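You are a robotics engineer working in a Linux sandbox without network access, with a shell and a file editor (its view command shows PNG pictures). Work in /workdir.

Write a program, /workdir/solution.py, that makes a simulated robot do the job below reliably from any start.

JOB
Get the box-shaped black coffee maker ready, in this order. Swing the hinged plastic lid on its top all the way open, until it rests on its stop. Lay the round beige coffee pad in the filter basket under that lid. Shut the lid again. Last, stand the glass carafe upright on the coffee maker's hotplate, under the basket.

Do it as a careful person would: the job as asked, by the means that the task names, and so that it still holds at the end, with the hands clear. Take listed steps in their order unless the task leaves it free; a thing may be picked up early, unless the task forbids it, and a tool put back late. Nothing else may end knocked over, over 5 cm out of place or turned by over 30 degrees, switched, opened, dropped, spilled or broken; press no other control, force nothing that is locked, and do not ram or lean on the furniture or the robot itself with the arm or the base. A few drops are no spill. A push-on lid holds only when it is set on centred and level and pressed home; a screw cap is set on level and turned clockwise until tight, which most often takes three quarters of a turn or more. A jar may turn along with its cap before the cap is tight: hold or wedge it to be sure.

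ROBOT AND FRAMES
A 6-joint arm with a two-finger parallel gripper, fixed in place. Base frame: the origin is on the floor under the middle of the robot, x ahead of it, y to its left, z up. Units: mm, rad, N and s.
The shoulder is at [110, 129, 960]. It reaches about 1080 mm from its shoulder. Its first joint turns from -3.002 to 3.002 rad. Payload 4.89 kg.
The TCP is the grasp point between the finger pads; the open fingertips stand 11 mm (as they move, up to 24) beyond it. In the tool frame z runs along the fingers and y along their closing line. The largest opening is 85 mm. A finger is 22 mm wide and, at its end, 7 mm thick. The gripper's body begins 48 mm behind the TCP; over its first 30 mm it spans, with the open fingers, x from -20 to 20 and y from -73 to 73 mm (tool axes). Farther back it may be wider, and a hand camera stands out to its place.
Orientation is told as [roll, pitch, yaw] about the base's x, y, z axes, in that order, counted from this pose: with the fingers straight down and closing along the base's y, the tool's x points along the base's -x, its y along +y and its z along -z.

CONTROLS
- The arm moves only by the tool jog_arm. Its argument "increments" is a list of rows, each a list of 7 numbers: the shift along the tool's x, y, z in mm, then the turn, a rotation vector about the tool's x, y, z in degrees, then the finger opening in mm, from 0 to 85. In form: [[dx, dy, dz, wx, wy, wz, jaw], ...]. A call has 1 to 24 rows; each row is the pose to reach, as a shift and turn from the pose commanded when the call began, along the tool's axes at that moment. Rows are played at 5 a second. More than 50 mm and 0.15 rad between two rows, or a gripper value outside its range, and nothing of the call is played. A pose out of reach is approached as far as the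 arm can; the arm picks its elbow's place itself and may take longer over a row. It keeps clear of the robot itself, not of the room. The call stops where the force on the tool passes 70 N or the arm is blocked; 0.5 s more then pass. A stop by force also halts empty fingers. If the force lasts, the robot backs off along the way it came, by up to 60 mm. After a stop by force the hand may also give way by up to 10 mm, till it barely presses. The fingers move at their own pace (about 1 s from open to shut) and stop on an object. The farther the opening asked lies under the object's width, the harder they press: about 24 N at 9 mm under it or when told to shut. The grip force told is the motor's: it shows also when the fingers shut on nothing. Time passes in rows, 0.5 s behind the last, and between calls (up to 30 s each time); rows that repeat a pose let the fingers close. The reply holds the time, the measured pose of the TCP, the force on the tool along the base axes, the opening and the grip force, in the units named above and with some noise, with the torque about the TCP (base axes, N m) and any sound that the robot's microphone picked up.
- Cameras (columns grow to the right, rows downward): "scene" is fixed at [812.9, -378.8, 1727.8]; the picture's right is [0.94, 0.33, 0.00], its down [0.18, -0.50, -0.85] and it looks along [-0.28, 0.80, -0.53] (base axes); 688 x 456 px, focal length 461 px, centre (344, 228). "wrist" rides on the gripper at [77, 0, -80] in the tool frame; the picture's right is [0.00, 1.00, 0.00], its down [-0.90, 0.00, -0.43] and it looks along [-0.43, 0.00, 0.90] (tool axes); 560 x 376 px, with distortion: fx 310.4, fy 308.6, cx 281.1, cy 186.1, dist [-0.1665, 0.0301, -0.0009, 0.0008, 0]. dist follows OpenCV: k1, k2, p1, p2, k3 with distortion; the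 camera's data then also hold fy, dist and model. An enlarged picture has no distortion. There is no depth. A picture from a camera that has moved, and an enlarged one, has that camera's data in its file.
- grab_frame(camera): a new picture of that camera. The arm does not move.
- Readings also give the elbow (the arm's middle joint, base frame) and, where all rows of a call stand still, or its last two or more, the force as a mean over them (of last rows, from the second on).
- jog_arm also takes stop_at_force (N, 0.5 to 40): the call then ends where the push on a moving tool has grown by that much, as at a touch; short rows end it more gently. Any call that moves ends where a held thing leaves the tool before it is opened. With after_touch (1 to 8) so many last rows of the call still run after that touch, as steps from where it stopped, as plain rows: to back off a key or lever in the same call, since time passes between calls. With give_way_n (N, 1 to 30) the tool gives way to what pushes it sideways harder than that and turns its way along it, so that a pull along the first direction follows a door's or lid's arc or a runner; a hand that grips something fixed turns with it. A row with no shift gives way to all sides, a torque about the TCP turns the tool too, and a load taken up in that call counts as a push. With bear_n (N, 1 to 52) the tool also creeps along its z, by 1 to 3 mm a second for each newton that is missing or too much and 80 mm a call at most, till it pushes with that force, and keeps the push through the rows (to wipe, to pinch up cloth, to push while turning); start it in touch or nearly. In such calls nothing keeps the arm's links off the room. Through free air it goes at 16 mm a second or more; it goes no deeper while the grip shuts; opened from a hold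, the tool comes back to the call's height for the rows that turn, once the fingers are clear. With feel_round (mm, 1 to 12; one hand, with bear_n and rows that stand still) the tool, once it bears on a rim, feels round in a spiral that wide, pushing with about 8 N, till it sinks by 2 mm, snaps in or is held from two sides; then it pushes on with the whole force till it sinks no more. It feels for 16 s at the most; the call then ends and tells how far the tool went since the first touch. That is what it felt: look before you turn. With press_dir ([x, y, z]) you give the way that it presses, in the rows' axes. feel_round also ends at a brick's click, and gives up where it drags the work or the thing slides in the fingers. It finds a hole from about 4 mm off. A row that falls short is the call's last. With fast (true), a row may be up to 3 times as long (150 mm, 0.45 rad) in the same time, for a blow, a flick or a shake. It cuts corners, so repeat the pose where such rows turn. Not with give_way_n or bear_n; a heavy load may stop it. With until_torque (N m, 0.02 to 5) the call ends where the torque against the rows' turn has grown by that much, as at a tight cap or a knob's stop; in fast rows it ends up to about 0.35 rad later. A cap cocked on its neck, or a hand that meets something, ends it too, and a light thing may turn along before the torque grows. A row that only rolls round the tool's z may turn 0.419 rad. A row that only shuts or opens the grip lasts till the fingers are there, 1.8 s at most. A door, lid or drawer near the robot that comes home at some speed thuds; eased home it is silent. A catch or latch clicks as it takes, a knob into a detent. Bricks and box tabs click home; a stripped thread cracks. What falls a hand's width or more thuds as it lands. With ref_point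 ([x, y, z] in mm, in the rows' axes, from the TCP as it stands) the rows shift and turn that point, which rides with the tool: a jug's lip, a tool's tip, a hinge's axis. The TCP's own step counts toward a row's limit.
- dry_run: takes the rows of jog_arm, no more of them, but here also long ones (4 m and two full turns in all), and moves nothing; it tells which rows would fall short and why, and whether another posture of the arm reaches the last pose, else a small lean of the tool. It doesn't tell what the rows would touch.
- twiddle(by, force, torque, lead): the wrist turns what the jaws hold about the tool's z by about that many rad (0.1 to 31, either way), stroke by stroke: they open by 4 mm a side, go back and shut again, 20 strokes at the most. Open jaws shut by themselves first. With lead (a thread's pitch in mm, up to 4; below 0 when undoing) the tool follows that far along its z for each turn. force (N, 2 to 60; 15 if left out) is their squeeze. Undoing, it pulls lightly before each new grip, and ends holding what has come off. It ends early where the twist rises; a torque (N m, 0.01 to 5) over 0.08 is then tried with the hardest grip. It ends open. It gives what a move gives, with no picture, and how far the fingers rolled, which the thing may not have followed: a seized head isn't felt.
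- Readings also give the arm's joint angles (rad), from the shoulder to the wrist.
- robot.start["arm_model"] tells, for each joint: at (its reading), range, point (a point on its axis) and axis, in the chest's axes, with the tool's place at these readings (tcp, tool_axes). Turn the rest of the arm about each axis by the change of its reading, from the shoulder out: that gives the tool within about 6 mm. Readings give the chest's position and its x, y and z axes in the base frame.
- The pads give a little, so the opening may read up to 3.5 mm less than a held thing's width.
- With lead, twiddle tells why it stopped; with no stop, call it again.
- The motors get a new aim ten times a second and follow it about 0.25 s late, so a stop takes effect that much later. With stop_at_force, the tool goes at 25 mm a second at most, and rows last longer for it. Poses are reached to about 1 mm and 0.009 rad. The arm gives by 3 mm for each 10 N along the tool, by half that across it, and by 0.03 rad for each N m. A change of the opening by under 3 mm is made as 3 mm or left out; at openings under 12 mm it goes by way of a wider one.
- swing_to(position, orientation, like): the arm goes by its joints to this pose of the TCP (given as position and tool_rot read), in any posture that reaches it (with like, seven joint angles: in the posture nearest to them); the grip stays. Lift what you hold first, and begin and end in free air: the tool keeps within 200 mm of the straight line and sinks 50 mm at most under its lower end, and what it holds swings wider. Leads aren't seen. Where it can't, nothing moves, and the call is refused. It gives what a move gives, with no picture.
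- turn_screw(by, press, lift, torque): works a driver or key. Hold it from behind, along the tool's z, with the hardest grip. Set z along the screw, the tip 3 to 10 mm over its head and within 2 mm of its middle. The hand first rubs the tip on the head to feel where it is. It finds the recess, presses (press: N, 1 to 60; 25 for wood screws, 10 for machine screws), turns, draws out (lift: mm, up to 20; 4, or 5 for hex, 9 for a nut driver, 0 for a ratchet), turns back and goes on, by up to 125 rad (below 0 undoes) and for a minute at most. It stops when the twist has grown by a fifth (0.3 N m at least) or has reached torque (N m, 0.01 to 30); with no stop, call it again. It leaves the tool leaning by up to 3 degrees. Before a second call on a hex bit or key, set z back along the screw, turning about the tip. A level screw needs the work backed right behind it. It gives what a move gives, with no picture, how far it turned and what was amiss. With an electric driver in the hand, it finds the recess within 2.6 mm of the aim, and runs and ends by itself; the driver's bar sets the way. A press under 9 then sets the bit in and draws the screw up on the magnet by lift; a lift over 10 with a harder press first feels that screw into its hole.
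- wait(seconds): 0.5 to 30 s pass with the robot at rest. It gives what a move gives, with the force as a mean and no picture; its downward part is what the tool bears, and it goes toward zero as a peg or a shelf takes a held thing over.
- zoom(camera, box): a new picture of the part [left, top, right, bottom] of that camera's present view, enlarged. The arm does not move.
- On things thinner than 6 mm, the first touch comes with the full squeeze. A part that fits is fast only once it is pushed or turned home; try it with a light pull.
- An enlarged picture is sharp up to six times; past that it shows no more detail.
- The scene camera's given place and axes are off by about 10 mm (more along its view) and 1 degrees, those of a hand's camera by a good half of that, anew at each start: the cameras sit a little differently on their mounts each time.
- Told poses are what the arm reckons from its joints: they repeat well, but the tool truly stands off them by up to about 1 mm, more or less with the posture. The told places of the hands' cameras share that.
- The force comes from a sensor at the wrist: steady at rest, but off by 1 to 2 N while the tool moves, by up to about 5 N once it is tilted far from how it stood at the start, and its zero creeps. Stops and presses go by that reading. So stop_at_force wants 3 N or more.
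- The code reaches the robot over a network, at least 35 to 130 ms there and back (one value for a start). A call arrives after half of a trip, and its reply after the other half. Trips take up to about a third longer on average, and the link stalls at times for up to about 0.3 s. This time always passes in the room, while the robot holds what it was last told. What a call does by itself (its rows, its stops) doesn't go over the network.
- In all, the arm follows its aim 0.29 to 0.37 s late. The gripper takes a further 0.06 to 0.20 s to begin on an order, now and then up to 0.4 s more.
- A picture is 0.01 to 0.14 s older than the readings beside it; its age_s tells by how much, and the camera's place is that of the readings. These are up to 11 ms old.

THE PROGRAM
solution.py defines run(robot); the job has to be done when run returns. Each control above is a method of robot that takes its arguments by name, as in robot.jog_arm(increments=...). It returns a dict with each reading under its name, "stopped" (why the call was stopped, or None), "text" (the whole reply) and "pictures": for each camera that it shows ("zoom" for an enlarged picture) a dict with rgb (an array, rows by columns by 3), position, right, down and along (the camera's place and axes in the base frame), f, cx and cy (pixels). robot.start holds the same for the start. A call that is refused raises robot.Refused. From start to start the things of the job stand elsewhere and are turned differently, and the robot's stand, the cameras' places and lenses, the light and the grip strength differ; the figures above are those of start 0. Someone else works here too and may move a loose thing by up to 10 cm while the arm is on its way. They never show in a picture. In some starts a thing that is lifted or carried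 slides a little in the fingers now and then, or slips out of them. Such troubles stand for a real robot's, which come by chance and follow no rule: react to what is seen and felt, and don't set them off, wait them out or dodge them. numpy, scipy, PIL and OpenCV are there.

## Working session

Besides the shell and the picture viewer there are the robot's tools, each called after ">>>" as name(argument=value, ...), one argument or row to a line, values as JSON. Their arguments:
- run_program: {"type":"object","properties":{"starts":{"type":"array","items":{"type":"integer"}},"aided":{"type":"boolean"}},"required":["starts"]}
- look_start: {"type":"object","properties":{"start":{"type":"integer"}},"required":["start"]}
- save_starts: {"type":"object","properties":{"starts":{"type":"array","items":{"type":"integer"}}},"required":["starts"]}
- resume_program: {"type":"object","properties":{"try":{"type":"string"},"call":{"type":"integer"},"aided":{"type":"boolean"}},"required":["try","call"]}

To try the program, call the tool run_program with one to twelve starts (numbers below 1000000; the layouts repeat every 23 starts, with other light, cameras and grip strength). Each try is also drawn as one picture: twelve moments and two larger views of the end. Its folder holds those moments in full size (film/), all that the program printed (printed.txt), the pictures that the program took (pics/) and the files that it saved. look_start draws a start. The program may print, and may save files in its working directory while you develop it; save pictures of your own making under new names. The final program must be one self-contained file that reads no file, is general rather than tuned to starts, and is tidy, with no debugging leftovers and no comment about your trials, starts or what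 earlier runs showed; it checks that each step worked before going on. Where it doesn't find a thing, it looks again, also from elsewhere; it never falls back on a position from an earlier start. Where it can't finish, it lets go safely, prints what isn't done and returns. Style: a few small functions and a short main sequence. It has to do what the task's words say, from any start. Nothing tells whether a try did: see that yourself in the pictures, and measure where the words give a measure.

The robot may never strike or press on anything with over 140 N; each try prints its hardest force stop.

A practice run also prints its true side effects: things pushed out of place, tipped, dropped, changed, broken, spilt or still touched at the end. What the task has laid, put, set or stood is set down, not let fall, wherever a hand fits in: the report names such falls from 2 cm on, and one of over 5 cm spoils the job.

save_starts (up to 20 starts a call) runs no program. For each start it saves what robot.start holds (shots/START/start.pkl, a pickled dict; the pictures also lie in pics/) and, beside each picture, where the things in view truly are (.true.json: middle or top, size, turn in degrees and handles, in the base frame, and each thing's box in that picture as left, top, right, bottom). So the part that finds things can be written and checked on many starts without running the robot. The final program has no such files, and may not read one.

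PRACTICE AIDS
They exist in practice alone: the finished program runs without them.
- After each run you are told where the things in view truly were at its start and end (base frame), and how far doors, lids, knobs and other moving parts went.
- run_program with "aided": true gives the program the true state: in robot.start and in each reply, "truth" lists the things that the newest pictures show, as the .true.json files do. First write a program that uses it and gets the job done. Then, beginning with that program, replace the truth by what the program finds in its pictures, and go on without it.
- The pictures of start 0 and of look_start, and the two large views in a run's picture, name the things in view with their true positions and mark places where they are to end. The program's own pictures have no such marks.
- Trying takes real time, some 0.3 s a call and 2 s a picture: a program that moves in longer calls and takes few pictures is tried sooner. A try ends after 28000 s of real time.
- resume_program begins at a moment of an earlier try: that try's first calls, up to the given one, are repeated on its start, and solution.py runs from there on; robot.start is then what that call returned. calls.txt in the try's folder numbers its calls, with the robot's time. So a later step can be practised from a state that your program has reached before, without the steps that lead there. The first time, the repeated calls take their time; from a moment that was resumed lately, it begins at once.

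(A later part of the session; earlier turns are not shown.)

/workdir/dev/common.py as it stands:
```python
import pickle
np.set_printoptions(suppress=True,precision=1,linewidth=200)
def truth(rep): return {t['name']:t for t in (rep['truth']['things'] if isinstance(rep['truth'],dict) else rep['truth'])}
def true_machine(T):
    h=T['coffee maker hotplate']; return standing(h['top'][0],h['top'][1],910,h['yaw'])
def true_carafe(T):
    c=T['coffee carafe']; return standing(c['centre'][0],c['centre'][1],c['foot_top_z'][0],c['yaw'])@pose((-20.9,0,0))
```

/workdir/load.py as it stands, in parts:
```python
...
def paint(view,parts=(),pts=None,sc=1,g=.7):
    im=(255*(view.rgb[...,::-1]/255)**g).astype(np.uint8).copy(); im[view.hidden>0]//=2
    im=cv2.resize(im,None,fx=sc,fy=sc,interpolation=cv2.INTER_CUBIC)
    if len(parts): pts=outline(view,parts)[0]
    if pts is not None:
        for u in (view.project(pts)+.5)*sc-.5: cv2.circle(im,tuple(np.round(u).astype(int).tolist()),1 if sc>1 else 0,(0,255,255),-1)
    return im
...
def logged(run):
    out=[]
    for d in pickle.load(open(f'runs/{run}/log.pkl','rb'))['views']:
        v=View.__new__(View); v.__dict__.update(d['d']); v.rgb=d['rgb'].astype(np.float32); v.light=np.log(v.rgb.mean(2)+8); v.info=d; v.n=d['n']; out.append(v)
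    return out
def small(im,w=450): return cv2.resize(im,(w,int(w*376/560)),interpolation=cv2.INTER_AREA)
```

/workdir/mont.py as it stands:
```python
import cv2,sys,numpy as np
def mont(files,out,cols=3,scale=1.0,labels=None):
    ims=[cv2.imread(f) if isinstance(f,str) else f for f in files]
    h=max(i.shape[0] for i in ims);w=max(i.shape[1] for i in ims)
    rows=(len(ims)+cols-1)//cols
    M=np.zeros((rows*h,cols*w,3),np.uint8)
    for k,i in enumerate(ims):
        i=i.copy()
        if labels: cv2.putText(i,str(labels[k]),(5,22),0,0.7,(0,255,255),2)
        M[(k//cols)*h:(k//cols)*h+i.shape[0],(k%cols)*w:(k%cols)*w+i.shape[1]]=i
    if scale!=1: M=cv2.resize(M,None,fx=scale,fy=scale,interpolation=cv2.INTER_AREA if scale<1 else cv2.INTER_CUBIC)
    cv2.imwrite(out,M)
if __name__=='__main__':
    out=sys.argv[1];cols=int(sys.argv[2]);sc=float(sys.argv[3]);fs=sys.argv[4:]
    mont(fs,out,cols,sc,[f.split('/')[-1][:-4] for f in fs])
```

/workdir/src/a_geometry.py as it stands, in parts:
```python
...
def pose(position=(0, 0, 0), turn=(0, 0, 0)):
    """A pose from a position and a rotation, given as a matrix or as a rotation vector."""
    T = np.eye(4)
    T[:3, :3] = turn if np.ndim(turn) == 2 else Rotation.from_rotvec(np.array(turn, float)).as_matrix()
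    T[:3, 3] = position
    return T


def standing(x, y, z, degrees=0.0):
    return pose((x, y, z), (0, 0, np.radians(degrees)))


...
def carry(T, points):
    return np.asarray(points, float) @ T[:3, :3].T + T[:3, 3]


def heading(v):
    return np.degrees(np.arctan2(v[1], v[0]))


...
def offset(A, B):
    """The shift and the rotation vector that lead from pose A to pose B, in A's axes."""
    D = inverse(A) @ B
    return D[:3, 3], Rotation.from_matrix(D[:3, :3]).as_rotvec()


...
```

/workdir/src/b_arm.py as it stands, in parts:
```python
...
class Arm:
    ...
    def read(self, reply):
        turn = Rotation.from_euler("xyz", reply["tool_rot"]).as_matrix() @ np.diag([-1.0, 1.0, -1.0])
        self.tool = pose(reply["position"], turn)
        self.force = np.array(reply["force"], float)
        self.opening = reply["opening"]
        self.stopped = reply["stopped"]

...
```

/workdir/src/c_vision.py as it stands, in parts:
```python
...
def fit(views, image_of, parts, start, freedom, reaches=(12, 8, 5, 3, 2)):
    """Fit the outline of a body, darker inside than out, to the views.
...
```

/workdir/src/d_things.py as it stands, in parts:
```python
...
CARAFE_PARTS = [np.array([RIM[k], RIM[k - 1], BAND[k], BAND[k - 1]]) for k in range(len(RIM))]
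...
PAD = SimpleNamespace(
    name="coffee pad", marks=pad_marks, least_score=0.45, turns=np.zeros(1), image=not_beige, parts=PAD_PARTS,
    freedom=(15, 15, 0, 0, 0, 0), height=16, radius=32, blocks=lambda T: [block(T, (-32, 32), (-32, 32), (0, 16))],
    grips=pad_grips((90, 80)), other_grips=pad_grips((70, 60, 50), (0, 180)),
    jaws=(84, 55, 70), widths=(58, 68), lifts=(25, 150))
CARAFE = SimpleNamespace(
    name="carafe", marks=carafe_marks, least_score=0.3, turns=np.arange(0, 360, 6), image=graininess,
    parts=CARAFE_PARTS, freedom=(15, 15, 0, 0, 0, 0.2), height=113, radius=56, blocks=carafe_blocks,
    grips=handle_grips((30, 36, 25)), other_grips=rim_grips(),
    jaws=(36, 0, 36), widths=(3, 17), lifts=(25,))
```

>>> run_program(
  starts=[16,17,4,8,10,11,2,5],
  aided=true,
)

```text
start 16: the program ran to its end; ended at 112 s after 80 calls; force stops 0; side effects: none; picture: runs/021_start16/film.png
truly, at the start (base frame, mm): coffee maker lid middle [442.0, 618.0, 1152.0], turned to -0.0 degrees (shut 0.0, open 88.0); coffee pad middle [983.0, 381.0, 918.0], turned -124.0 degrees; coffee carafe middle [821.0, 274.0, 966.0], turned -103.0 degrees; coffee maker hotplate top [442.0, 582.0, 948.0], turned 0.0 degrees
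truly, at the end (base frame, mm): coffee maker lid middle [442.0, 618.0, 1152.0], turned to -0.0 degrees (shut 0.0, open 88.0); coffee pad middle [954.0, 372.0, 918.0], turned -132.0 degrees; coffee carafe middle [774.0, 245.0, 966.0], turned -90.0 degrees; coffee maker hotplate top [442.0, 582.0, 948.0], turned 0.0 degrees; toaster browning dial middle [1016.0, 578.0, 948.0], turned to 100.0 degrees (shut 0.0, open 250.0); toaster cancel button middle [991.0, 633.0, 948.0], slid to -0.0 (shut 0.0, open 2.0); toaster lever middle [1110.0, 662.0, 1033.0], slid to -0.0 (shut 0.0, open 76.0); toaster cord middle [1274.0, 457.0, 954.0]; toaster middle [1126.0, 671.0, 1005.0], turned -62.0 degrees; two-handled beaker middle [1001.0, 516.0, 1416.0], turned -45.0 degrees
truly, parts that move: coffee maker lid turns from 0 (shut) to 88 (open) degrees: -0 at the start, -0 to -0 on the way, -0 at the end; crockery cupboard cutlery drawer slides from 0 (shut) to 440 (open) mm: 0 at the start, 0 to 0 on the way, 0 at the end; toaster browning dial turns from 0 (shut) to 250 (open) degrees: 100 at the start, 100 to 100 on the way, 100 at the end; coffee maker power switch turns from 0 (shut) to 50 (open) degrees: -0 at the start, -0 to -0 on the way, -0 at the end; toaster lever slides from 0 (shut) to 76 (open) mm: -0 at the start, -0 to -0 on the way, -0 at the end; toaster cancel button slides from 0 (shut) to 2 (open) mm: -0 at the start, -0 to -0 on the way, -0 at the end
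coffee carafe pitch 30 13.2 13.2
   2 xyz,tilt,foot [  2.5  -0.3  -5.3   3.  -10.3] 13.2
   7 xyz,tilt,foot [  6.9  -0.5 -10.4   9.  -22.4] 13.6
   [35] stop: row 17: the force on th [4.1, -4.6, -5.8] 13.6
coffee pad pitch 60 63.6 63.6
   [49] stop: row 8: the held thing l [2.1, -0.5, 0.7] 55.6
   2 xyz,tilt,foot [-18.3   1.9 -35.4   0.  -35.4] 55.6
coffee pad pitch 70 62.4 62.4
   6 xyz,tilt,foot [ 0.9  0.3 -4.8  1.  -5.8] 62.4
   [77] stop: row 7: the force on the [2.1, 0.5, 2.1] 62.4

start 17: the program ran to its end; ended at 94 s after 65 calls; force stops 0; side effects: none; picture: runs/021_start17/film.png
truly, at the start (base frame, mm): coffee maker lid middle [608.0, 124.0, 1152.0], turned to -0.0 degrees (shut 0.0, open 88.0); coffee pad middle [780.0, -489.0, 918.0], turned -126.0 degrees; coffee carafe middle [670.0, -676.0, 966.0], turned 118.0 degrees; coffee maker hotplate top [583.0, 99.0, 948.0], turned -45.0 degrees; mug middle [567.0, 345.0, 1399.0], turned 135.0 degrees; mug middle [650.0, 283.0, 1399.0], turned 55.0 degrees; mug middle [708.0, 224.0, 1399.0], turned 65.0 degrees; kettle lid middle [457.0, 218.0, 1130.0], turned to -0.0 degrees (shut 0.0, open 82.0); mug middle [773.0, 158.0, 1399.0], turned 23.0 degrees
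truly, at the end (base frame, mm): coffee maker lid middle [608.0, 124.0, 1152.0], turned to -0.0 degrees (shut 0.0, open 88.0); coffee pad middle [775.0, -485.0, 918.0], turned -127.0 degrees; coffee carafe middle [720.0, -705.0, 966.0], turned 115.0 degrees; coffee maker hotplate top [583.0, 99.0, 948.0], turned -45.0 degrees; toaster browning dial middle [986.0, -309.0, 948.0], turned to 100.0 degrees (shut 0.0, open 250.0); toaster cord middle [1082.0, -578.0, 954.0]; toaster middle [1129.0, -322.0, 1005.0], turned -107.0 degrees; two-handled beaker middle [931.0, -343.0, 1416.0], turned -90.0 degrees
truly, parts that move: coffee maker lid turns from 0 (shut) to 88 (open) degrees: -0 at the start, -0 to -0 on the way, -0 at the end; kettle lid turns from 0 (shut) to 82 (open) degrees: -0 at the start, -0 to -0 on the way, -0 at the end; toaster browning dial turns from 0 (shut) to 250 (open) degrees: 100 at the start, 100 to 100 on the way, 100 at the end; toaster lever slides from 0 (shut) to 76 (open) mm: -0 at the start, -0 to -0 on the way, -0 at the end; crockery cupboard cutlery drawer slides from 0 (shut) to 440 (open) mm: 0 at the start, 0 to 0 on the way, 0 at the end
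coffee carafe pitch 30 0.0 0.0
   0 xyz,tilt,foot [-50.  -29.8 -34.9   0.  -35. ] 0.0
   1 xyz,tilt,foot [-106.8  -44.6  -35.2    0.   -35.1] 0.0
   2 xyz,tilt,foot [-49.5 -31.1 -34.5   0.  -34.5] 0.0
   3 xyz,tilt,foot [-106.5  -45.5  -34.9    0.   -34.9] 0.0
   4 xyz,tilt,foot [-49.7 -30.4 -34.8   0.  -34.9] 0.0
   5 xyz,tilt,foot [-107.4  -45.1  -35.3    0.   -35.2] 0.0
   6 xyz,tilt,foot [-48.9 -29.8 -35.4   0.  -35.2] 0.0
   7 xyz,tilt,foot [-107.3  -44.4  -34.7    0.   -34.7] 0.0
   8 xyz,tilt,foot [-49.5 -30.6 -34.3   0.  -34.3] 0.0
   9 xyz,tilt,foot [-106.9  -45.3  -35.6    0.   -35.8] 0.0
   10 xyz,tilt,foot [-49.  -30.3 -35.    0.  -34.8] 0.0
   11 xyz,tilt,foot [-107.3  -45.4  -35.7    0.   -35.2] 0.0
   12 xyz,tilt,foot [-49.5 -30.3 -34.4   0.  -34.6] 0.0
   13 xyz,tilt,foot [-107.   -45.   -34.9    0.   -34.6] 0.0
coffee pad pitch 80 64.1 64.1
   [62] stop: row 12: the force on th [0.7, -0.6, 1.4] 64.1

start 4: the program ran to its end; ended at 101 s after 67 calls; force stops 0; side effects: none; picture: runs/021_start4/film.png
truly, at the start (base frame, mm): coffee maker lid middle [492.0, 568.0, 1152.0], turned to -0.0 degrees (shut 0.0, open 88.0); coffee pad middle [872.0, 330.0, 918.0], turned -61.0 degrees; coffee carafe middle [1029.0, 155.0, 966.0], turned -107.0 degrees; coffee maker hotplate top [492.0, 532.0, 948.0], turned 0.0 degrees
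truly, at the end (base frame, mm): coffee maker lid middle [492.0, 568.0, 1152.0], turned to -0.0 degrees (shut 0.0, open 88.0); coffee pad middle [867.0, 328.0, 918.0], turned -61.0 degrees; coffee carafe middle [1023.0, 154.0, 966.0], turned -106.0 degrees; coffee maker hotplate top [492.0, 532.0, 948.0], turned 0.0 degrees; toaster browning dial middle [1066.0, 528.0, 948.0], turned to 100.0 degrees (shut 0.0, open 250.0); coffee maker power switch middle [527.0, 454.0, 926.0], turned to -0.0 degrees (shut 0.0, open 50.0); toaster lever middle [1160.0, 612.0, 1033.0], slid to -0.0 (shut 0.0, open 76.0); toaster middle [1176.0, 621.0, 1005.0], turned -62.0 degrees; coffee maker middle [492.0, 569.0, 1030.0], turned 0.0 degrees
truly, parts that move: coffee maker lid turns from 0 (shut) to 88 (open) degrees: -0 at the start, -0 to -0 on the way, -0 at the end; crockery cupboard cutlery drawer slides from 0 (shut) to 440 (open) mm: 0 at the start, 0 to 0 on the way, 0 at the end; toaster browning dial turns from 0 (shut) to 250 (open) degrees: 100 at the start, 100 to 100 on the way, 100 at the end; coffee maker power switch turns from 0 (shut) to 50 (open) degrees: -0 at the start, -0 to -0 on the way, -0 at the end; toaster lever slides from 0 (shut) to 76 (open) mm: -0 at the start, -0 to -0 on the way, -0 at the end
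coffee carafe pitch 30 13.3 13.3
   2 xyz,tilt,foot [ 1.8  0.3 -4.3  3.  -8.3] 13.3
   [37] stop: row 12: the force on th [4.6, 4.1, -3.2] 13.6
coffee pad pitch 80 63.5 63.5
   [64] stop: row 11: the force on th [-0.2, 1.4, 1.8] 63.5

start 8: the program ran to its end; ended at 103 s after 67 calls; force stops 0; side effects: none; picture: runs/021_start8/film.png
truly, at the start (base frame, mm): coffee maker lid middle [392.0, 668.0, 1152.0], turned to -0.0 degrees (shut 0.0, open 88.0); coffee pad middle [916.0, 373.0, 918.0], turned -54.0 degrees; coffee carafe middle [936.0, 84.0, 966.0], turned -112.0 degrees; coffee maker hotplate top [392.0, 632.0, 948.0], turned 0.0 degrees
truly, at the end (base frame, mm): coffee maker lid middle [392.0, 668.0, 1152.0], turned to -0.0 degrees (shut 0.0, open 88.0); coffee pad middle [912.0, 372.0, 918.0], turned -53.0 degrees; coffee carafe middle [931.0, 83.0, 966.0], turned -112.0 degrees; coffee maker hotplate top [392.0, 632.0, 948.0], turned 0.0 degrees; toaster browning dial middle [966.0, 628.0, 948.0], turned to 100.0 degrees (shut 0.0, open 250.0); toaster cancel button middle [941.0, 683.0, 948.0], slid to -0.0 (shut 0.0, open 2.0); toaster cord middle [1224.0, 507.0, 954.0]; toaster lever middle [1060.0, 712.0, 1033.0], slid to -0.0 (shut 0.0, open 76.0); toaster middle [1076.0, 721.0, 1005.0], turned -62.0 degrees; two-handled beaker middle [951.0, 566.0, 1416.0], turned -45.0 degrees
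truly, parts that move: coffee maker lid turns from 0 (shut) to 88 (open) degrees: -0 at the start, -0 to -0 on the way, -0 at the end; coffee maker power switch turns from 0 (shut) to 50 (open) degrees: -0 at the start, -0 to -0 on the way, -0 at the end; crockery cupboard cutlery drawer slides from 0 (shut) to 440 (open) mm: 0 at the start, 0 to 0 on the way, 0 at the end; toaster browning dial turns from 0 (shut) to 250 (open) degrees: 100 at the start, 100 to 100 on the way, 100 at the end; toaster lever slides from 0 (shut) to 76 (open) mm: -0 at the start, -0 to -0 on the way, -0 at the end; toaster cancel button slides from 0 (shut) to 2 (open) mm: -0 at the start, -0 to -0 on the way, -0 at the end
coffee carafe pitch 30 13.2 13.2
   [37] stop: row 11: the force on th [-1.6, -1.6, 3.2] 13.2
coffee pad pitch 70 62.4 62.4
   [64] stop: row 13: the force on th [-0.1, -0.6, 2.9] 62.4

start 10: the program ran to its end; ended at 103 s after 67 calls; force stops 0; side effects: none; picture: runs/021_start10/film.png
truly, at the start (base frame, mm): coffee maker lid middle [442.0, 618.0, 1152.0], turned to -0.0 degrees (shut 0.0, open 88.0); coffee pad middle [802.0, 229.0, 918.0], turned -48.0 degrees; coffee carafe middle [973.0, 14.0, 966.0], turned -128.0 degrees; coffee maker hotplate top [442.0, 582.0, 948.0], turned 0.0 degrees
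truly, at the end (base frame, mm): coffee maker lid middle [442.0, 618.0, 1152.0], turned to -0.0 degrees (shut 0.0, open 88.0); coffee pad middle [797.0, 226.0, 918.0], turned -48.0 degrees; coffee carafe middle [969.0, 13.0, 966.0], turned -128.0 degrees
truly, parts that move: coffee maker lid turns from 0 (shut) to 88 (open) degrees: -0 at the start, -0 to -0 on the way, -0 at the end; crockery cupboard cutlery drawer slides from 0 (shut) to 440 (open) mm: 0 at the start, 0 to 0 on the way, 0 at the end; toaster browning dial turns from 0 (shut) to 250 (open) degrees: 100 at the start, 100 to 100 on the way, 100 at the end
coffee carafe pitch 30 13.2 13.2
   [37] stop: row 13: the force on th [-1.7, 1.2, 0.4] 13.2
coffee pad pitch 90 64.0 64.0
   [64] stop: row 12: the force on th [0.0, 0.2, 3.1] 64.0

start 11: the program ran to its end; ended at 92 s after 64 calls; force stops 0; side effects: none; picture: runs/021_start11/film.png
truly, at the start (base frame, mm): coffee maker lid middle [442.0, 568.0, 1152.0], turned to -0.0 degrees (shut 0.0, open 88.0); coffee pad middle [842.0, 286.0, 918.0], turned -11.0 degrees; coffee carafe middle [917.0, -67.0, 966.0], turned 160.0 degrees; coffee maker hotplate top [442.0, 532.0, 948.0], turned 0.0 degrees
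truly, at the end (base frame, mm): coffee maker lid middle [442.0, 568.0, 1152.0], turned to -0.0 degrees (shut 0.0, open 88.0); coffee pad middle [778.0, 277.0, 918.0], turned -13.0 degrees; coffee carafe middle [910.0, -66.0, 966.0], turned 160.0 degrees; coffee maker hotplate top [442.0, 532.0, 948.0], turned 0.0 degrees; toaster browning dial middle [1016.0, 528.0, 948.0], turned to 100.0 degrees (shut 0.0, open 250.0); coffee maker power switch middle [477.0, 454.0, 926.0], turned to -0.0 degrees (shut 0.0, open 50.0)
truly, parts that move: coffee maker lid turns from 0 (shut) to 88 (open) degrees: -0 at the start, -0 to -0 on the way, -0 at the end; crockery cupboard cutlery drawer slides from 0 (shut) to 440 (open) mm: 0 at the start, 0 to 0 on the way, 0 at the end; toaster browning dial turns from 0 (shut) to 250 (open) degrees: 100 at the start, 100 to 100 on the way, 100 at the end; coffee maker power switch turns from 0 (shut) to 50 (open) degrees: -0 at the start, -0 to -0 on the way, -0 at the end; toaster lever slides from 0 (shut) to 76 (open) mm: -0 at the start, -0 to -0 on the way, -0 at the end
coffee carafe pitch 30 13.3 13.3
   3 xyz,tilt,foot [  4.2   0.1  -5.1   4.  -10.1] 13.3
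   [36] stop: row 11: the force on th [-0.4, -0.7, 2.6] 13.3
coffee pad pitch 90 55.7 55.7
   0 xyz,tilt,foot [-63.2  13.9 -35.2   0.  -35.2] 55.1
   1 xyz,tilt,foot [ -4.2  13.2 -34.1   0.  -34.1] 55.1
   2 xyz,tilt,foot [-62.8  13.5 -35.1   0.  -34.9] 55.1
   3 xyz,tilt,foot [ -3.5  13.3 -35.    0.  -35. ] 55.1
   4 xyz,tilt,foot [-62.5  14.  -35.3   0.  -35.1] 55.1
   5 xyz,tilt,foot [ -3.4  13.6 -34.1   0.  -34.2] 55.1
   6 xyz,tilt,foot [-63.4  13.2 -35.5   0.  -35.7] 55.1
   7 xyz,tilt,foot [ -3.7  13.5 -35.6   0.  -35.6] 55.1

start 2: the program ran to its end; ended at 98 s after 66 calls; force stops 0; side effects: none; picture: runs/021_start2/film.png
truly, at the start (base frame, mm): coffee maker lid middle [668.0, -392.0, 1152.0], turned to -0.0 degrees (shut 0.0, open 88.0); coffee pad middle [407.0, -731.0, 918.0], turned 97.0 degrees; coffee carafe middle [95.0, -1016.0, 966.0], turned 91.0 degrees; coffee maker hotplate top [632.0, -392.0, 948.0], turned -90.0 degrees
truly, at the end (base frame, mm): coffee maker lid middle [668.0, -392.0, 1152.0], turned to -0.0 degrees (shut 0.0, open 88.0); coffee pad middle [405.0, -727.0, 918.0], turned 96.0 degrees; coffee carafe middle [0.0, -1010.0, 966.0], turned 94.0 degrees; coffee maker hotplate top [632.0, -392.0, 948.0], turned -90.0 degrees; toaster browning dial middle [628.0, -966.0, 948.0], turned to 100.0 degrees (shut 0.0, open 250.0); coffee maker power switch middle [554.0, -427.0, 926.0], turned to -0.0 degrees (shut 0.0, open 50.0); coffee maker middle [669.0, -392.0, 1030.0], turned -90.0 degrees
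truly, parts that move: coffee maker lid turns from 0 (shut) to 88 (open) degrees: -0 at the start, -0 to -0 on the way, -0 at the end; kettle lid turns from 0 (shut) to 82 (open) degrees: -0 at the start, -0 to -0 on the way, -0 at the end; kettle switch turns from 0 (shut) to 14 (open) degrees: 0 at the start, 0 to 0 on the way, 0 at the end; coffee maker power switch turns from 0 (shut) to 50 (open) degrees: -0 at the start, -0 to -0 on the way, -0 at the end; toaster browning dial turns from 0 (shut) to 250 (open) degrees: 100 at the start, 100 to 100 on the way, 100 at the end; toaster lever slides from 0 (shut) to 76 (open) mm: -0 at the start, -0 to -0 on the way, -0 at the end
coffee carafe pitch 30 0.0 0.0
   0 xyz,tilt,foot [  7.8  94.6 -34.6   0.  -34.4] 0.0
   1 xyz,tilt,foot [-51.9  94.3 -35.3   0.  -35.7] 0.0
   2 xyz,tilt,foot [  7.6  95.3 -35.3   0.  -34.9] 0.0
   3 xyz,tilt,foot [-52.5  93.3 -35.    0.  -34.7] 0.0
   4 xyz,tilt,foot [  7.2  94.9 -34.5   0.  -35. ] 0.0
   5 xyz,tilt,foot [-51.9  93.7 -36.2   0.  -35.8] 0.0
   6 xyz,tilt,foot [  7.5  95.  -34.9   0.  -34.6] 0.0
   7 xyz,tilt,foot [-50.9  95.2 -34.7   0.  -35.1] 0.0
   8 xyz,tilt,foot [  6.9  94.2 -34.6   0.  -34.3] 0.0
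   9 xyz,tilt,foot [-52.5  93.2 -35.5   0.  -36. ] 0.0
   10 xyz,tilt,foot [  7.6  94.9 -34.3   0.  -33.9] 0.0
   11 xyz,tilt,foot [-52.5  93.3 -35.5   0.  -35.2] 0.0
   12 xyz,tilt,foot [  7.3  95.6 -34.3   0.  -34.7] 0.0
   13 xyz,tilt,foot [-52.3  93.6 -35.4   0.  -35. ] 0.0
coffee pad pitch 90 63.6 63.6
   [63] stop: row 13: the force on th [0.4, -1.1, 3.2] 63.6

start 5: the program ran to its end; ended at 96 s after 66 calls; force stops 0; side effects: none; picture: runs/021_start5/film.png
truly, at the start (base frame, mm): coffee maker lid middle [784.0, 160.0, 1152.0], turned to -0.0 degrees (shut 0.0, open 88.0); coffee pad middle [815.0, -240.0, 918.0], turned 0.0 degrees; coffee carafe middle [557.0, -810.0, 966.0], turned 84.0 degrees; coffee maker hotplate top [760.0, 135.0, 948.0], turned -45.0 degrees
truly, at the end (base frame, mm): coffee maker lid middle [784.0, 160.0, 1152.0], turned to -0.0 degrees (shut 0.0, open 88.0); coffee pad middle [811.0, -238.0, 918.0], turned 6.0 degrees; coffee carafe middle [541.0, -767.0, 966.0], turned 83.0 degrees; coffee maker middle [786.0, 161.0, 1030.0], turned -45.0 degrees
truly, parts that move: coffee maker lid turns from 0 (shut) to 88 (open) degrees: -0 at the start, -0 to -0 on the way, -0 at the end; crockery cupboard cutlery drawer slides from 0 (shut) to 440 (open) mm: 0 at the start, 0 to 0 on the way, 0 at the end
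coffee carafe pitch 30 13.3 13.3
   0 xyz,tilt,foot [ 1.5 -0.6 -3.5  3.  -8.4] 13.3
   4 xyz,tilt,foot [  4.5  -0.2  -8.8   7.  -17.7] 13.3
   12 xyz,tilt,foot [  7.9  -0.3 -11.2  10.  -24.2] 13.3
   [36] stop: row 16: the force on th [2.6, -4.2, -2.0] 13.3
coffee pad pitch 90 63.6 63.6
   [63] stop: row 12: the force on th [0.1, 0.0, 2.4] 62.7
```

```bash
cd /workdir && cat > t.py <<'E'
exec(open('load.py').read())
V={r:{v.n:v for v in logged('020_start'+r)} for r in ('0','13')}
for r,ns in (('0',(64,66,86,88)),('13',(68,70,93,95))):
    print([V[r][n].info['truth']['coffee pad']['centre'] for n in ns])
sel=[('0',n) for n in (140,143,146,149,152,107)]+[('13',n) for n in (151,154,157,160,163,118)]
mont([small(paint(V[r][n],g=.6),400) for r,n in sel],'v/a.png',3,1,[f'{r}:{n}' for r,n in sel])
E
python3 t.py
```

```text
[[711.0, 399.0, 918.0], [711.0, 399.0, 918.0], [750.0, 490.0, 918.0], [750.0, 490.0, 918.0]]
[[104.0, -706.0, 918.0], [104.0, -706.0, 918.0], [57.0, -749.0, 918.0], [57.0, -749.0, 918.0]]
```

View /workdir/v/a.png

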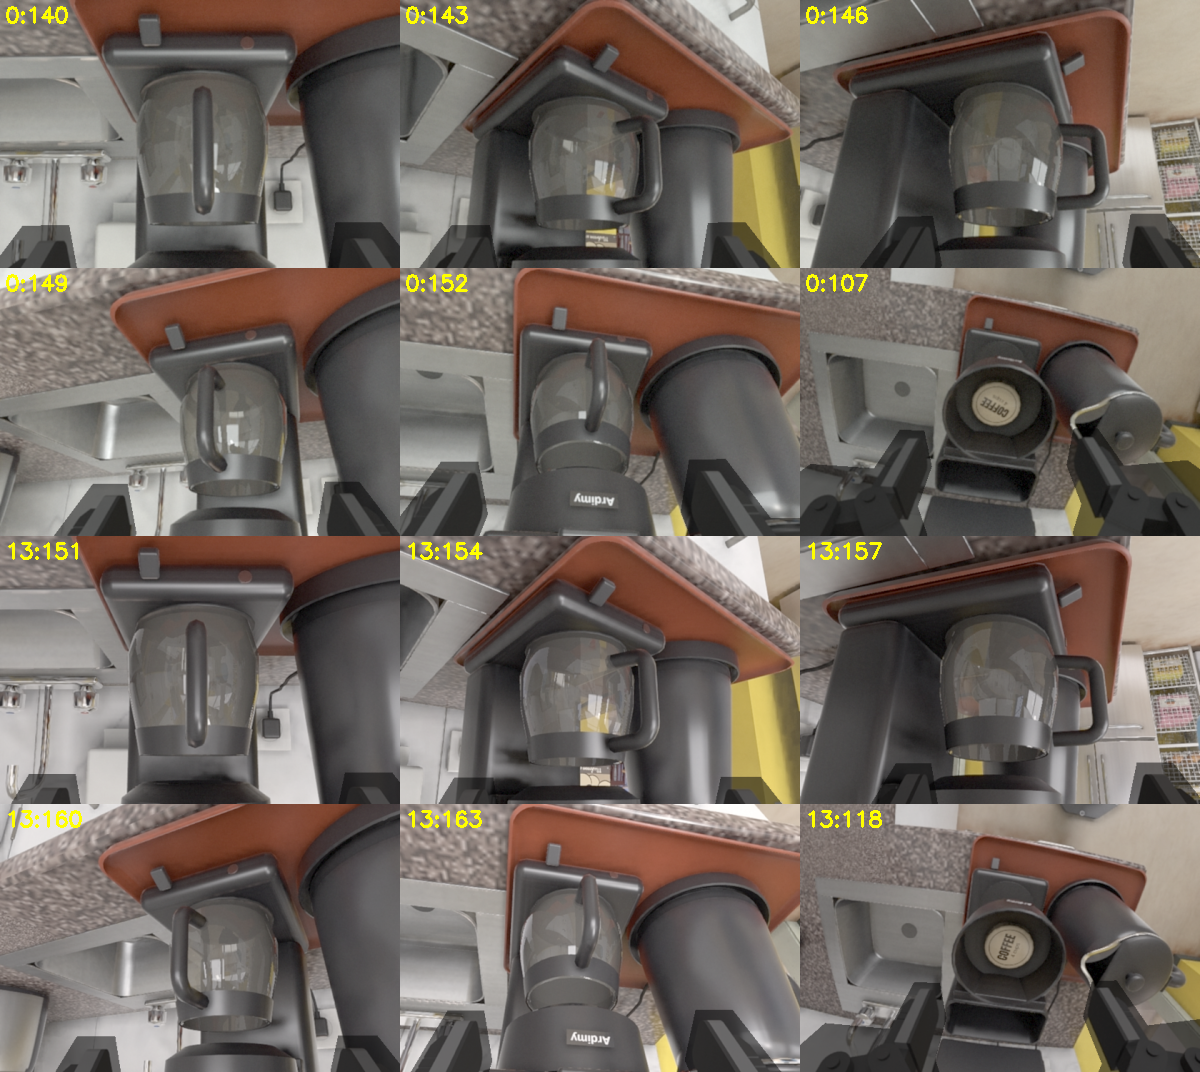

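```bash
cd /workdir && cat > t.py <<'E'
exec(open('load.py').read())
def tp(v,thing):
    T=v.info['truth']
    if thing is PAD: t=T.get('coffee pad'); return t and standing(*t['centre'][:2],t['foot_top_z'][0],heading(v.info['tool'][:3,1])-90)
    return true_carafe(T) if 'coffee carafe' in T else None
def e2(E,T): a,b=offset(T,E); return f'({a[0]:.1f},{a[1]:.1f},{np.degrees(b[2]):.1f})'
ims=[]
print('in hand')
for run in ['020_start0','020_start13','020_start16']+['021_start%d'%s for s in (16,4,8,10,11,5,2)]:
    last=85
    for v in logged(run):
        o=v.info['opening']; thing=CARAFE if 3<o<17 else PAD if 58<o<68 else None
        if thing and (abs(o-last)>3):
            P=tp(v,thing); out=[]
            for d in ((0,0),(6,0),(-6,0),(15,0),(-15,0),(30,0),(-30,0)):
                E,sh=fit([v],thing.image,thing.parts,P@pose((*d,0)),thing.freedom,(8,5,3,2)); out.append(f'{e2(E,P)}{sh:.2f}')
                if d==(0,0): ims.append(small(paint(v,[carry(E,p) for p in thing.parts],g=.6),330))
            print(run[4:],v.n,thing.name[-3:],*out)
        last=o
mont(ims[:16],'v/a.png',4)
print('hotplate')
for run,ns in (('020_start0',(140,143,146,149,152,118,121)),('020_start13',(151,154,157,160,163,129,132))):
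    V={v.n:v for v in logged(run)}; P=true_carafe(V[ns[0]].info['truth'])
    for name,vs in (('side',[2]),('130',[1]),('side+65',[2,3]),('side+90',[2,0]),('130+65',[1,3]),('none',[5,6])):
        out=[]
        for d in ((0,0),(8,0),(-8,0),(20,0),(-20,0),(0,15),(40,0)):
            E,sh=fit([V[ns[i]] for i in vs],red_light,CARAFE_PARTS,P@pose((*d,0)),CARAFE.freedom,(14,8,5,3,2)); out.append(f'{e2(E,P)}{sh:.2f}')
        print(run[4:],name,*out)
E
python3 t.py
```

```text
in hand
start0 92 pad (-2.4,0.3,0.0)0.51 (-2.4,0.3,0.0)0.51 (-2.4,0.3,0.0)0.51 (14.1,0.5,0.0)0.43 (-18.8,-8.4,0.0)0.15 (38.1,-0.2,0.0)0.15 (-39.7,-0.3,0.0)0.21
start0 132 afe (-1.0,-2.7,0.6)0.81 (-1.0,-2.7,0.6)0.81 (-1.0,-2.7,0.6)0.81 (-1.0,-1.2,-0.4)0.78 (-1.0,-2.7,0.6)0.80 (56.2,-62.6,43.2)0.43 (-1.0,-2.7,0.5)0.79
start13 100 pad (-0.4,-0.6,0.0)0.49 (-0.4,-0.6,0.0)0.49 (-0.4,-0.6,0.0)0.49 (16.4,0.8,0.0)0.47 (-14.0,7.8,0.0)0.09 (40.0,-0.6,0.0)0.16 (-36.2,-1.6,0.0)0.20
start13 143 afe (-0.8,0.6,0.3)0.79 (-0.7,-0.0,0.7)0.82 (-0.8,0.3,0.5)0.83 (-0.7,-2.5,2.3)0.80 (-0.7,-1.6,1.7)0.80 (33.8,28.8,-17.2)0.30 (-0.8,0.5,0.4)0.84
start16 79 afe (-4.4,0.6,-0.5)0.80 (-4.4,0.6,-0.5)0.80 (-4.4,0.8,-0.7)0.79 (12.4,24.2,-15.2)0.35 (-4.4,0.5,-0.5)0.80 (30.6,-18.4,12.5)0.32 (-4.4,0.7,-0.6)0.78
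start16 100 pad (0.5,0.8,-0.0)0.54 (0.5,0.8,-0.0)0.54 (0.5,0.8,-0.0)0.54 (0.5,0.8,-0.0)0.54 (-15.3,9.4,-0.0)0.22 (38.1,2.3,-0.0)0.33 (-31.5,-1.6,-0.0)0.20
start16 115 pad (-0.2,0.2,0.0)0.49 (-0.2,0.2,0.0)0.49 (-0.2,0.2,0.0)0.49 (15.0,-0.1,0.0)0.44 (-16.0,-8.3,0.0)0.08 (31.6,-4.0,0.0)0.17 (-31.3,0.6,0.0)0.34
start16 205 afe (-2.1,-2.8,2.4)0.20 (-1.7,-2.9,2.5)0.20 (-12.9,-0.3,1.3)0.24 (-1.9,-2.9,2.5)0.20 (-13.0,-0.2,1.2)0.24 (41.7,-2.9,1.8)0.18 (-25.0,2.6,0.1)0.21
start16 6 afe (10.1,-2.1,2.0)0.86 (10.1,-2.1,2.0)0.86 (10.1,-2.0,1.9)0.86 (10.1,-1.7,1.7)0.87 (10.2,-4.1,3.3)0.80 (32.2,-0.5,-0.3)0.37 (10.1,-3.4,2.8)0.80
start16 44 pad (-7.8,-1.0,-0.0)0.63 (-7.8,-1.0,-0.0)0.63 (-7.8,-1.0,-0.0)0.62 (29.1,-1.7,-0.0)0.34 (-7.8,-1.0,-0.0)0.63 (29.1,-1.6,-0.0)0.35 (-30.4,3.3,-0.0)0.14
start16 59 pad (-6.4,-1.4,-0.0)0.55 (-6.4,-1.4,-0.0)0.55 (-6.4,-1.4,-0.0)0.55 (19.0,-1.6,-0.0)0.46 (-6.4,-1.4,-0.0)0.55 (23.3,7.4,-0.0)0.08 (-28.1,6.4,-0.0)0.27
start4 7 afe (-16.2,3.2,-0.5)0.83 (9.8,-7.0,4.7)0.45 (-16.0,-1.5,2.5)0.74 (16.1,-4.7,2.9)0.35 (-16.2,3.2,-0.5)0.83 (27.3,8.1,-5.5)0.37 (-16.2,3.1,-0.5)0.83
start4 46 pad (0.9,-1.9,-0.0)0.33 (0.9,-1.5,-0.0)0.32 (1.0,-2.0,-0.0)0.27 (16.1,2.8,-0.0)0.29 (-12.3,-1.4,-0.0)0.27 (35.1,-2.2,-0.0)0.15 (-31.6,3.1,-0.0)0.32
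start8 7 afe (-14.4,-7.5,4.6)0.48 (4.6,39.0,-25.3)0.46 (-19.5,-0.1,-0.0)0.63 (14.7,-5.9,2.4)0.42 (-19.4,-0.1,-0.0)0.62 (36.4,-37.4,25.2)0.41 (-19.5,-0.1,-0.0)0.59
start8 46 pad (3.7,0.1,-0.0)0.80 (3.7,0.1,-0.0)0.80 (3.7,0.1,-0.0)0.80 (3.7,0.1,-0.0)0.80 (-14.1,2.8,-0.0)0.20 (30.7,0.1,-0.0)0.49 (-28.4,0.7,-0.0)0.27
start10 7 afe (-8.7,-4.9,2.2)0.62 (1.3,-3.1,1.1)0.52 (-8.7,-4.9,2.3)0.61 (10.1,28.3,-18.7)0.51 (-8.7,-5.3,2.5)0.61 (27.2,16.0,-9.6)0.42 (-8.7,-5.3,2.5)0.61
start10 46 pad (2.1,1.0,0.0)0.53 (2.1,1.0,0.0)0.53 (2.1,1.0,0.0)0.56 (18.1,1.3,0.0)0.49 (-15.9,-2.4,0.0)0.16 (39.7,4.2,0.0)0.29 (-29.7,-0.3,0.0)0.20
start11 6 afe (11.0,41.9,-24.4)0.41 (12.1,40.1,-23.3)0.41 (-0.1,20.8,-10.6)0.54 (11.4,-25.2,18.0)0.29 (-23.0,7.5,-2.3)0.52 (32.4,-24.8,16.1)0.34 (-23.3,2.2,1.0)0.55
start5 7 afe (-1.4,-21.0,10.2)0.55 (8.4,-6.9,1.3)0.58 (-2.7,-1.5,-3.0)0.48 (22.2,20.1,-14.9)0.26 (-2.8,-6.0,0.6)0.50 (30.3,7.6,-6.0)0.34 (-14.5,0.9,-3.5)0.44
start5 45 pad (-0.3,5.8,-0.0)0.33 (8.6,3.0,-0.0)0.32 (-0.3,5.8,-0.0)0.33 (10.4,4.4,-0.0)0.38 (-16.8,-5.2,-0.0)0.25 (28.8,0.1,-0.0)0.22 (-35.4,3.1,-0.0)0.25
start2 45 pad (-1.1,1.9,-0.0)0.47 (-1.1,1.9,-0.0)0.48 (-1.1,1.9,-0.0)0.48 (15.4,2.7,-0.0)0.55 (-11.9,-0.6,-0.0)0.24 (28.4,-0.7,-0.0)0.18 (-32.8,-1.9,-0.0)0.20
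hotplate
start0 side (-0.1,-1.5,-1.9)0.77 (-0.1,-1.5,-1.9)0.76 (-0.1,-1.5,-1.9)0.76 (14.6,-4.4,-2.5)0.30 (-0.1,-1.5,-2.0)0.77 (-0.1,-1.5,-1.9)0.76 (45.4,2.9,-0.2)0.18
start0 130 (-2.3,-2.2,-1.1)0.60 (-2.3,-2.2,-1.1)0.61 (-3.4,-3.2,2.3)0.56 (-1.6,-2.0,-19.9)0.40 (-3.9,-3.5,2.4)0.53 (-3.7,-3.3,2.4)0.54 (15.4,-11.2,-5.4)0.21
start0 side+65 (-0.4,-1.1,-0.3)0.62 (-0.4,-1.1,-0.3)0.65 (-0.4,-1.1,-0.3)0.62 (15.0,0.6,-4.6)0.29 (-0.4,-1.1,-0.3)0.64 (-0.1,-1.0,5.9)0.43 (30.1,-1.6,-0.3)0.21
start0 side+90 (-0.7,-2.3,0.4)0.66 (-0.7,-2.3,0.4)0.67 (-0.7,-2.3,0.4)0.66 (5.7,-3.4,1.0)0.37 (-0.7,-2.3,0.4)0.66 (-0.3,-2.2,5.3)0.43 (45.6,0.8,-0.8)0.20
start0 130+65 (-1.2,-0.8,-0.3)0.57 (-1.1,-0.9,-0.3)0.57 (-1.2,-0.8,-0.3)0.57 (-0.4,-0.5,-0.7)0.54 (-3.9,0.3,-0.4)0.59 (-0.4,-0.9,5.0)0.41 (21.2,-1.2,1.9)0.22
start0 none (9.9,-15.9,19.5)0.23 (8.6,-17.7,16.1)0.23 (-1.8,-12.1,16.0)0.16 (9.3,-17.4,17.9)0.22 (-16.2,-5.6,6.6)0.14 (5.2,10.6,8.8)0.20 (26.0,6.7,-1.2)0.10
start13 side (1.1,0.8,-1.6)0.80 (1.1,0.8,-1.6)0.80 (1.1,0.8,-1.5)0.80 (7.1,-0.4,-2.1)0.36 (-13.8,8.1,-10.8)0.23 (1.1,0.8,-1.6)0.80 (41.3,1.1,-1.9)0.27
start13 130 (-1.3,-0.9,-0.4)0.59 (-1.3,-0.9,-0.5)0.59 (-3.2,-3.2,4.0)0.48 (4.4,-5.0,-9.0)0.37 (-5.2,1.3,0.0)0.52 (-3.1,-3.1,4.0)0.48 (15.3,-12.6,-2.8)0.25
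start13 side+65 (0.8,1.0,-0.0)0.70 (0.8,1.0,-0.0)0.70 (0.8,1.1,-0.1)0.70 (0.8,1.0,-0.0)0.71 (-7.5,5.3,-4.9)0.39 (0.8,1.0,-0.0)0.70 (40.2,-6.2,9.5)0.20
start13 side+90 (0.5,-0.5,0.7)0.74 (0.5,-0.4,0.7)0.73 (0.5,-0.5,0.7)0.76 (0.5,-0.6,0.8)0.76 (0.5,-0.3,0.6)0.72 (1.0,1.0,4.6)0.47 (40.9,2.0,-0.6)0.27
start13 130+65 (0.5,1.2,-0.1)0.57 (0.5,1.1,-0.0)0.57 (0.4,1.3,-0.1)0.57 (13.4,-0.1,-3.7)0.31 (-3.3,3.1,0.1)0.59 (0.5,1.2,-0.1)0.58 (34.6,-4.9,9.8)0.16
start13 none (8.7,-13.1,15.0)0.18 (8.8,-13.3,14.2)0.17 (-5.1,-7.0,12.3)0.17 (20.7,-3.2,8.8)0.15 (-17.7,-3.8,10.7)0.20 (-4.8,-6.9,12.7)0.17 (37.6,-13.6,16.1)0.12
```

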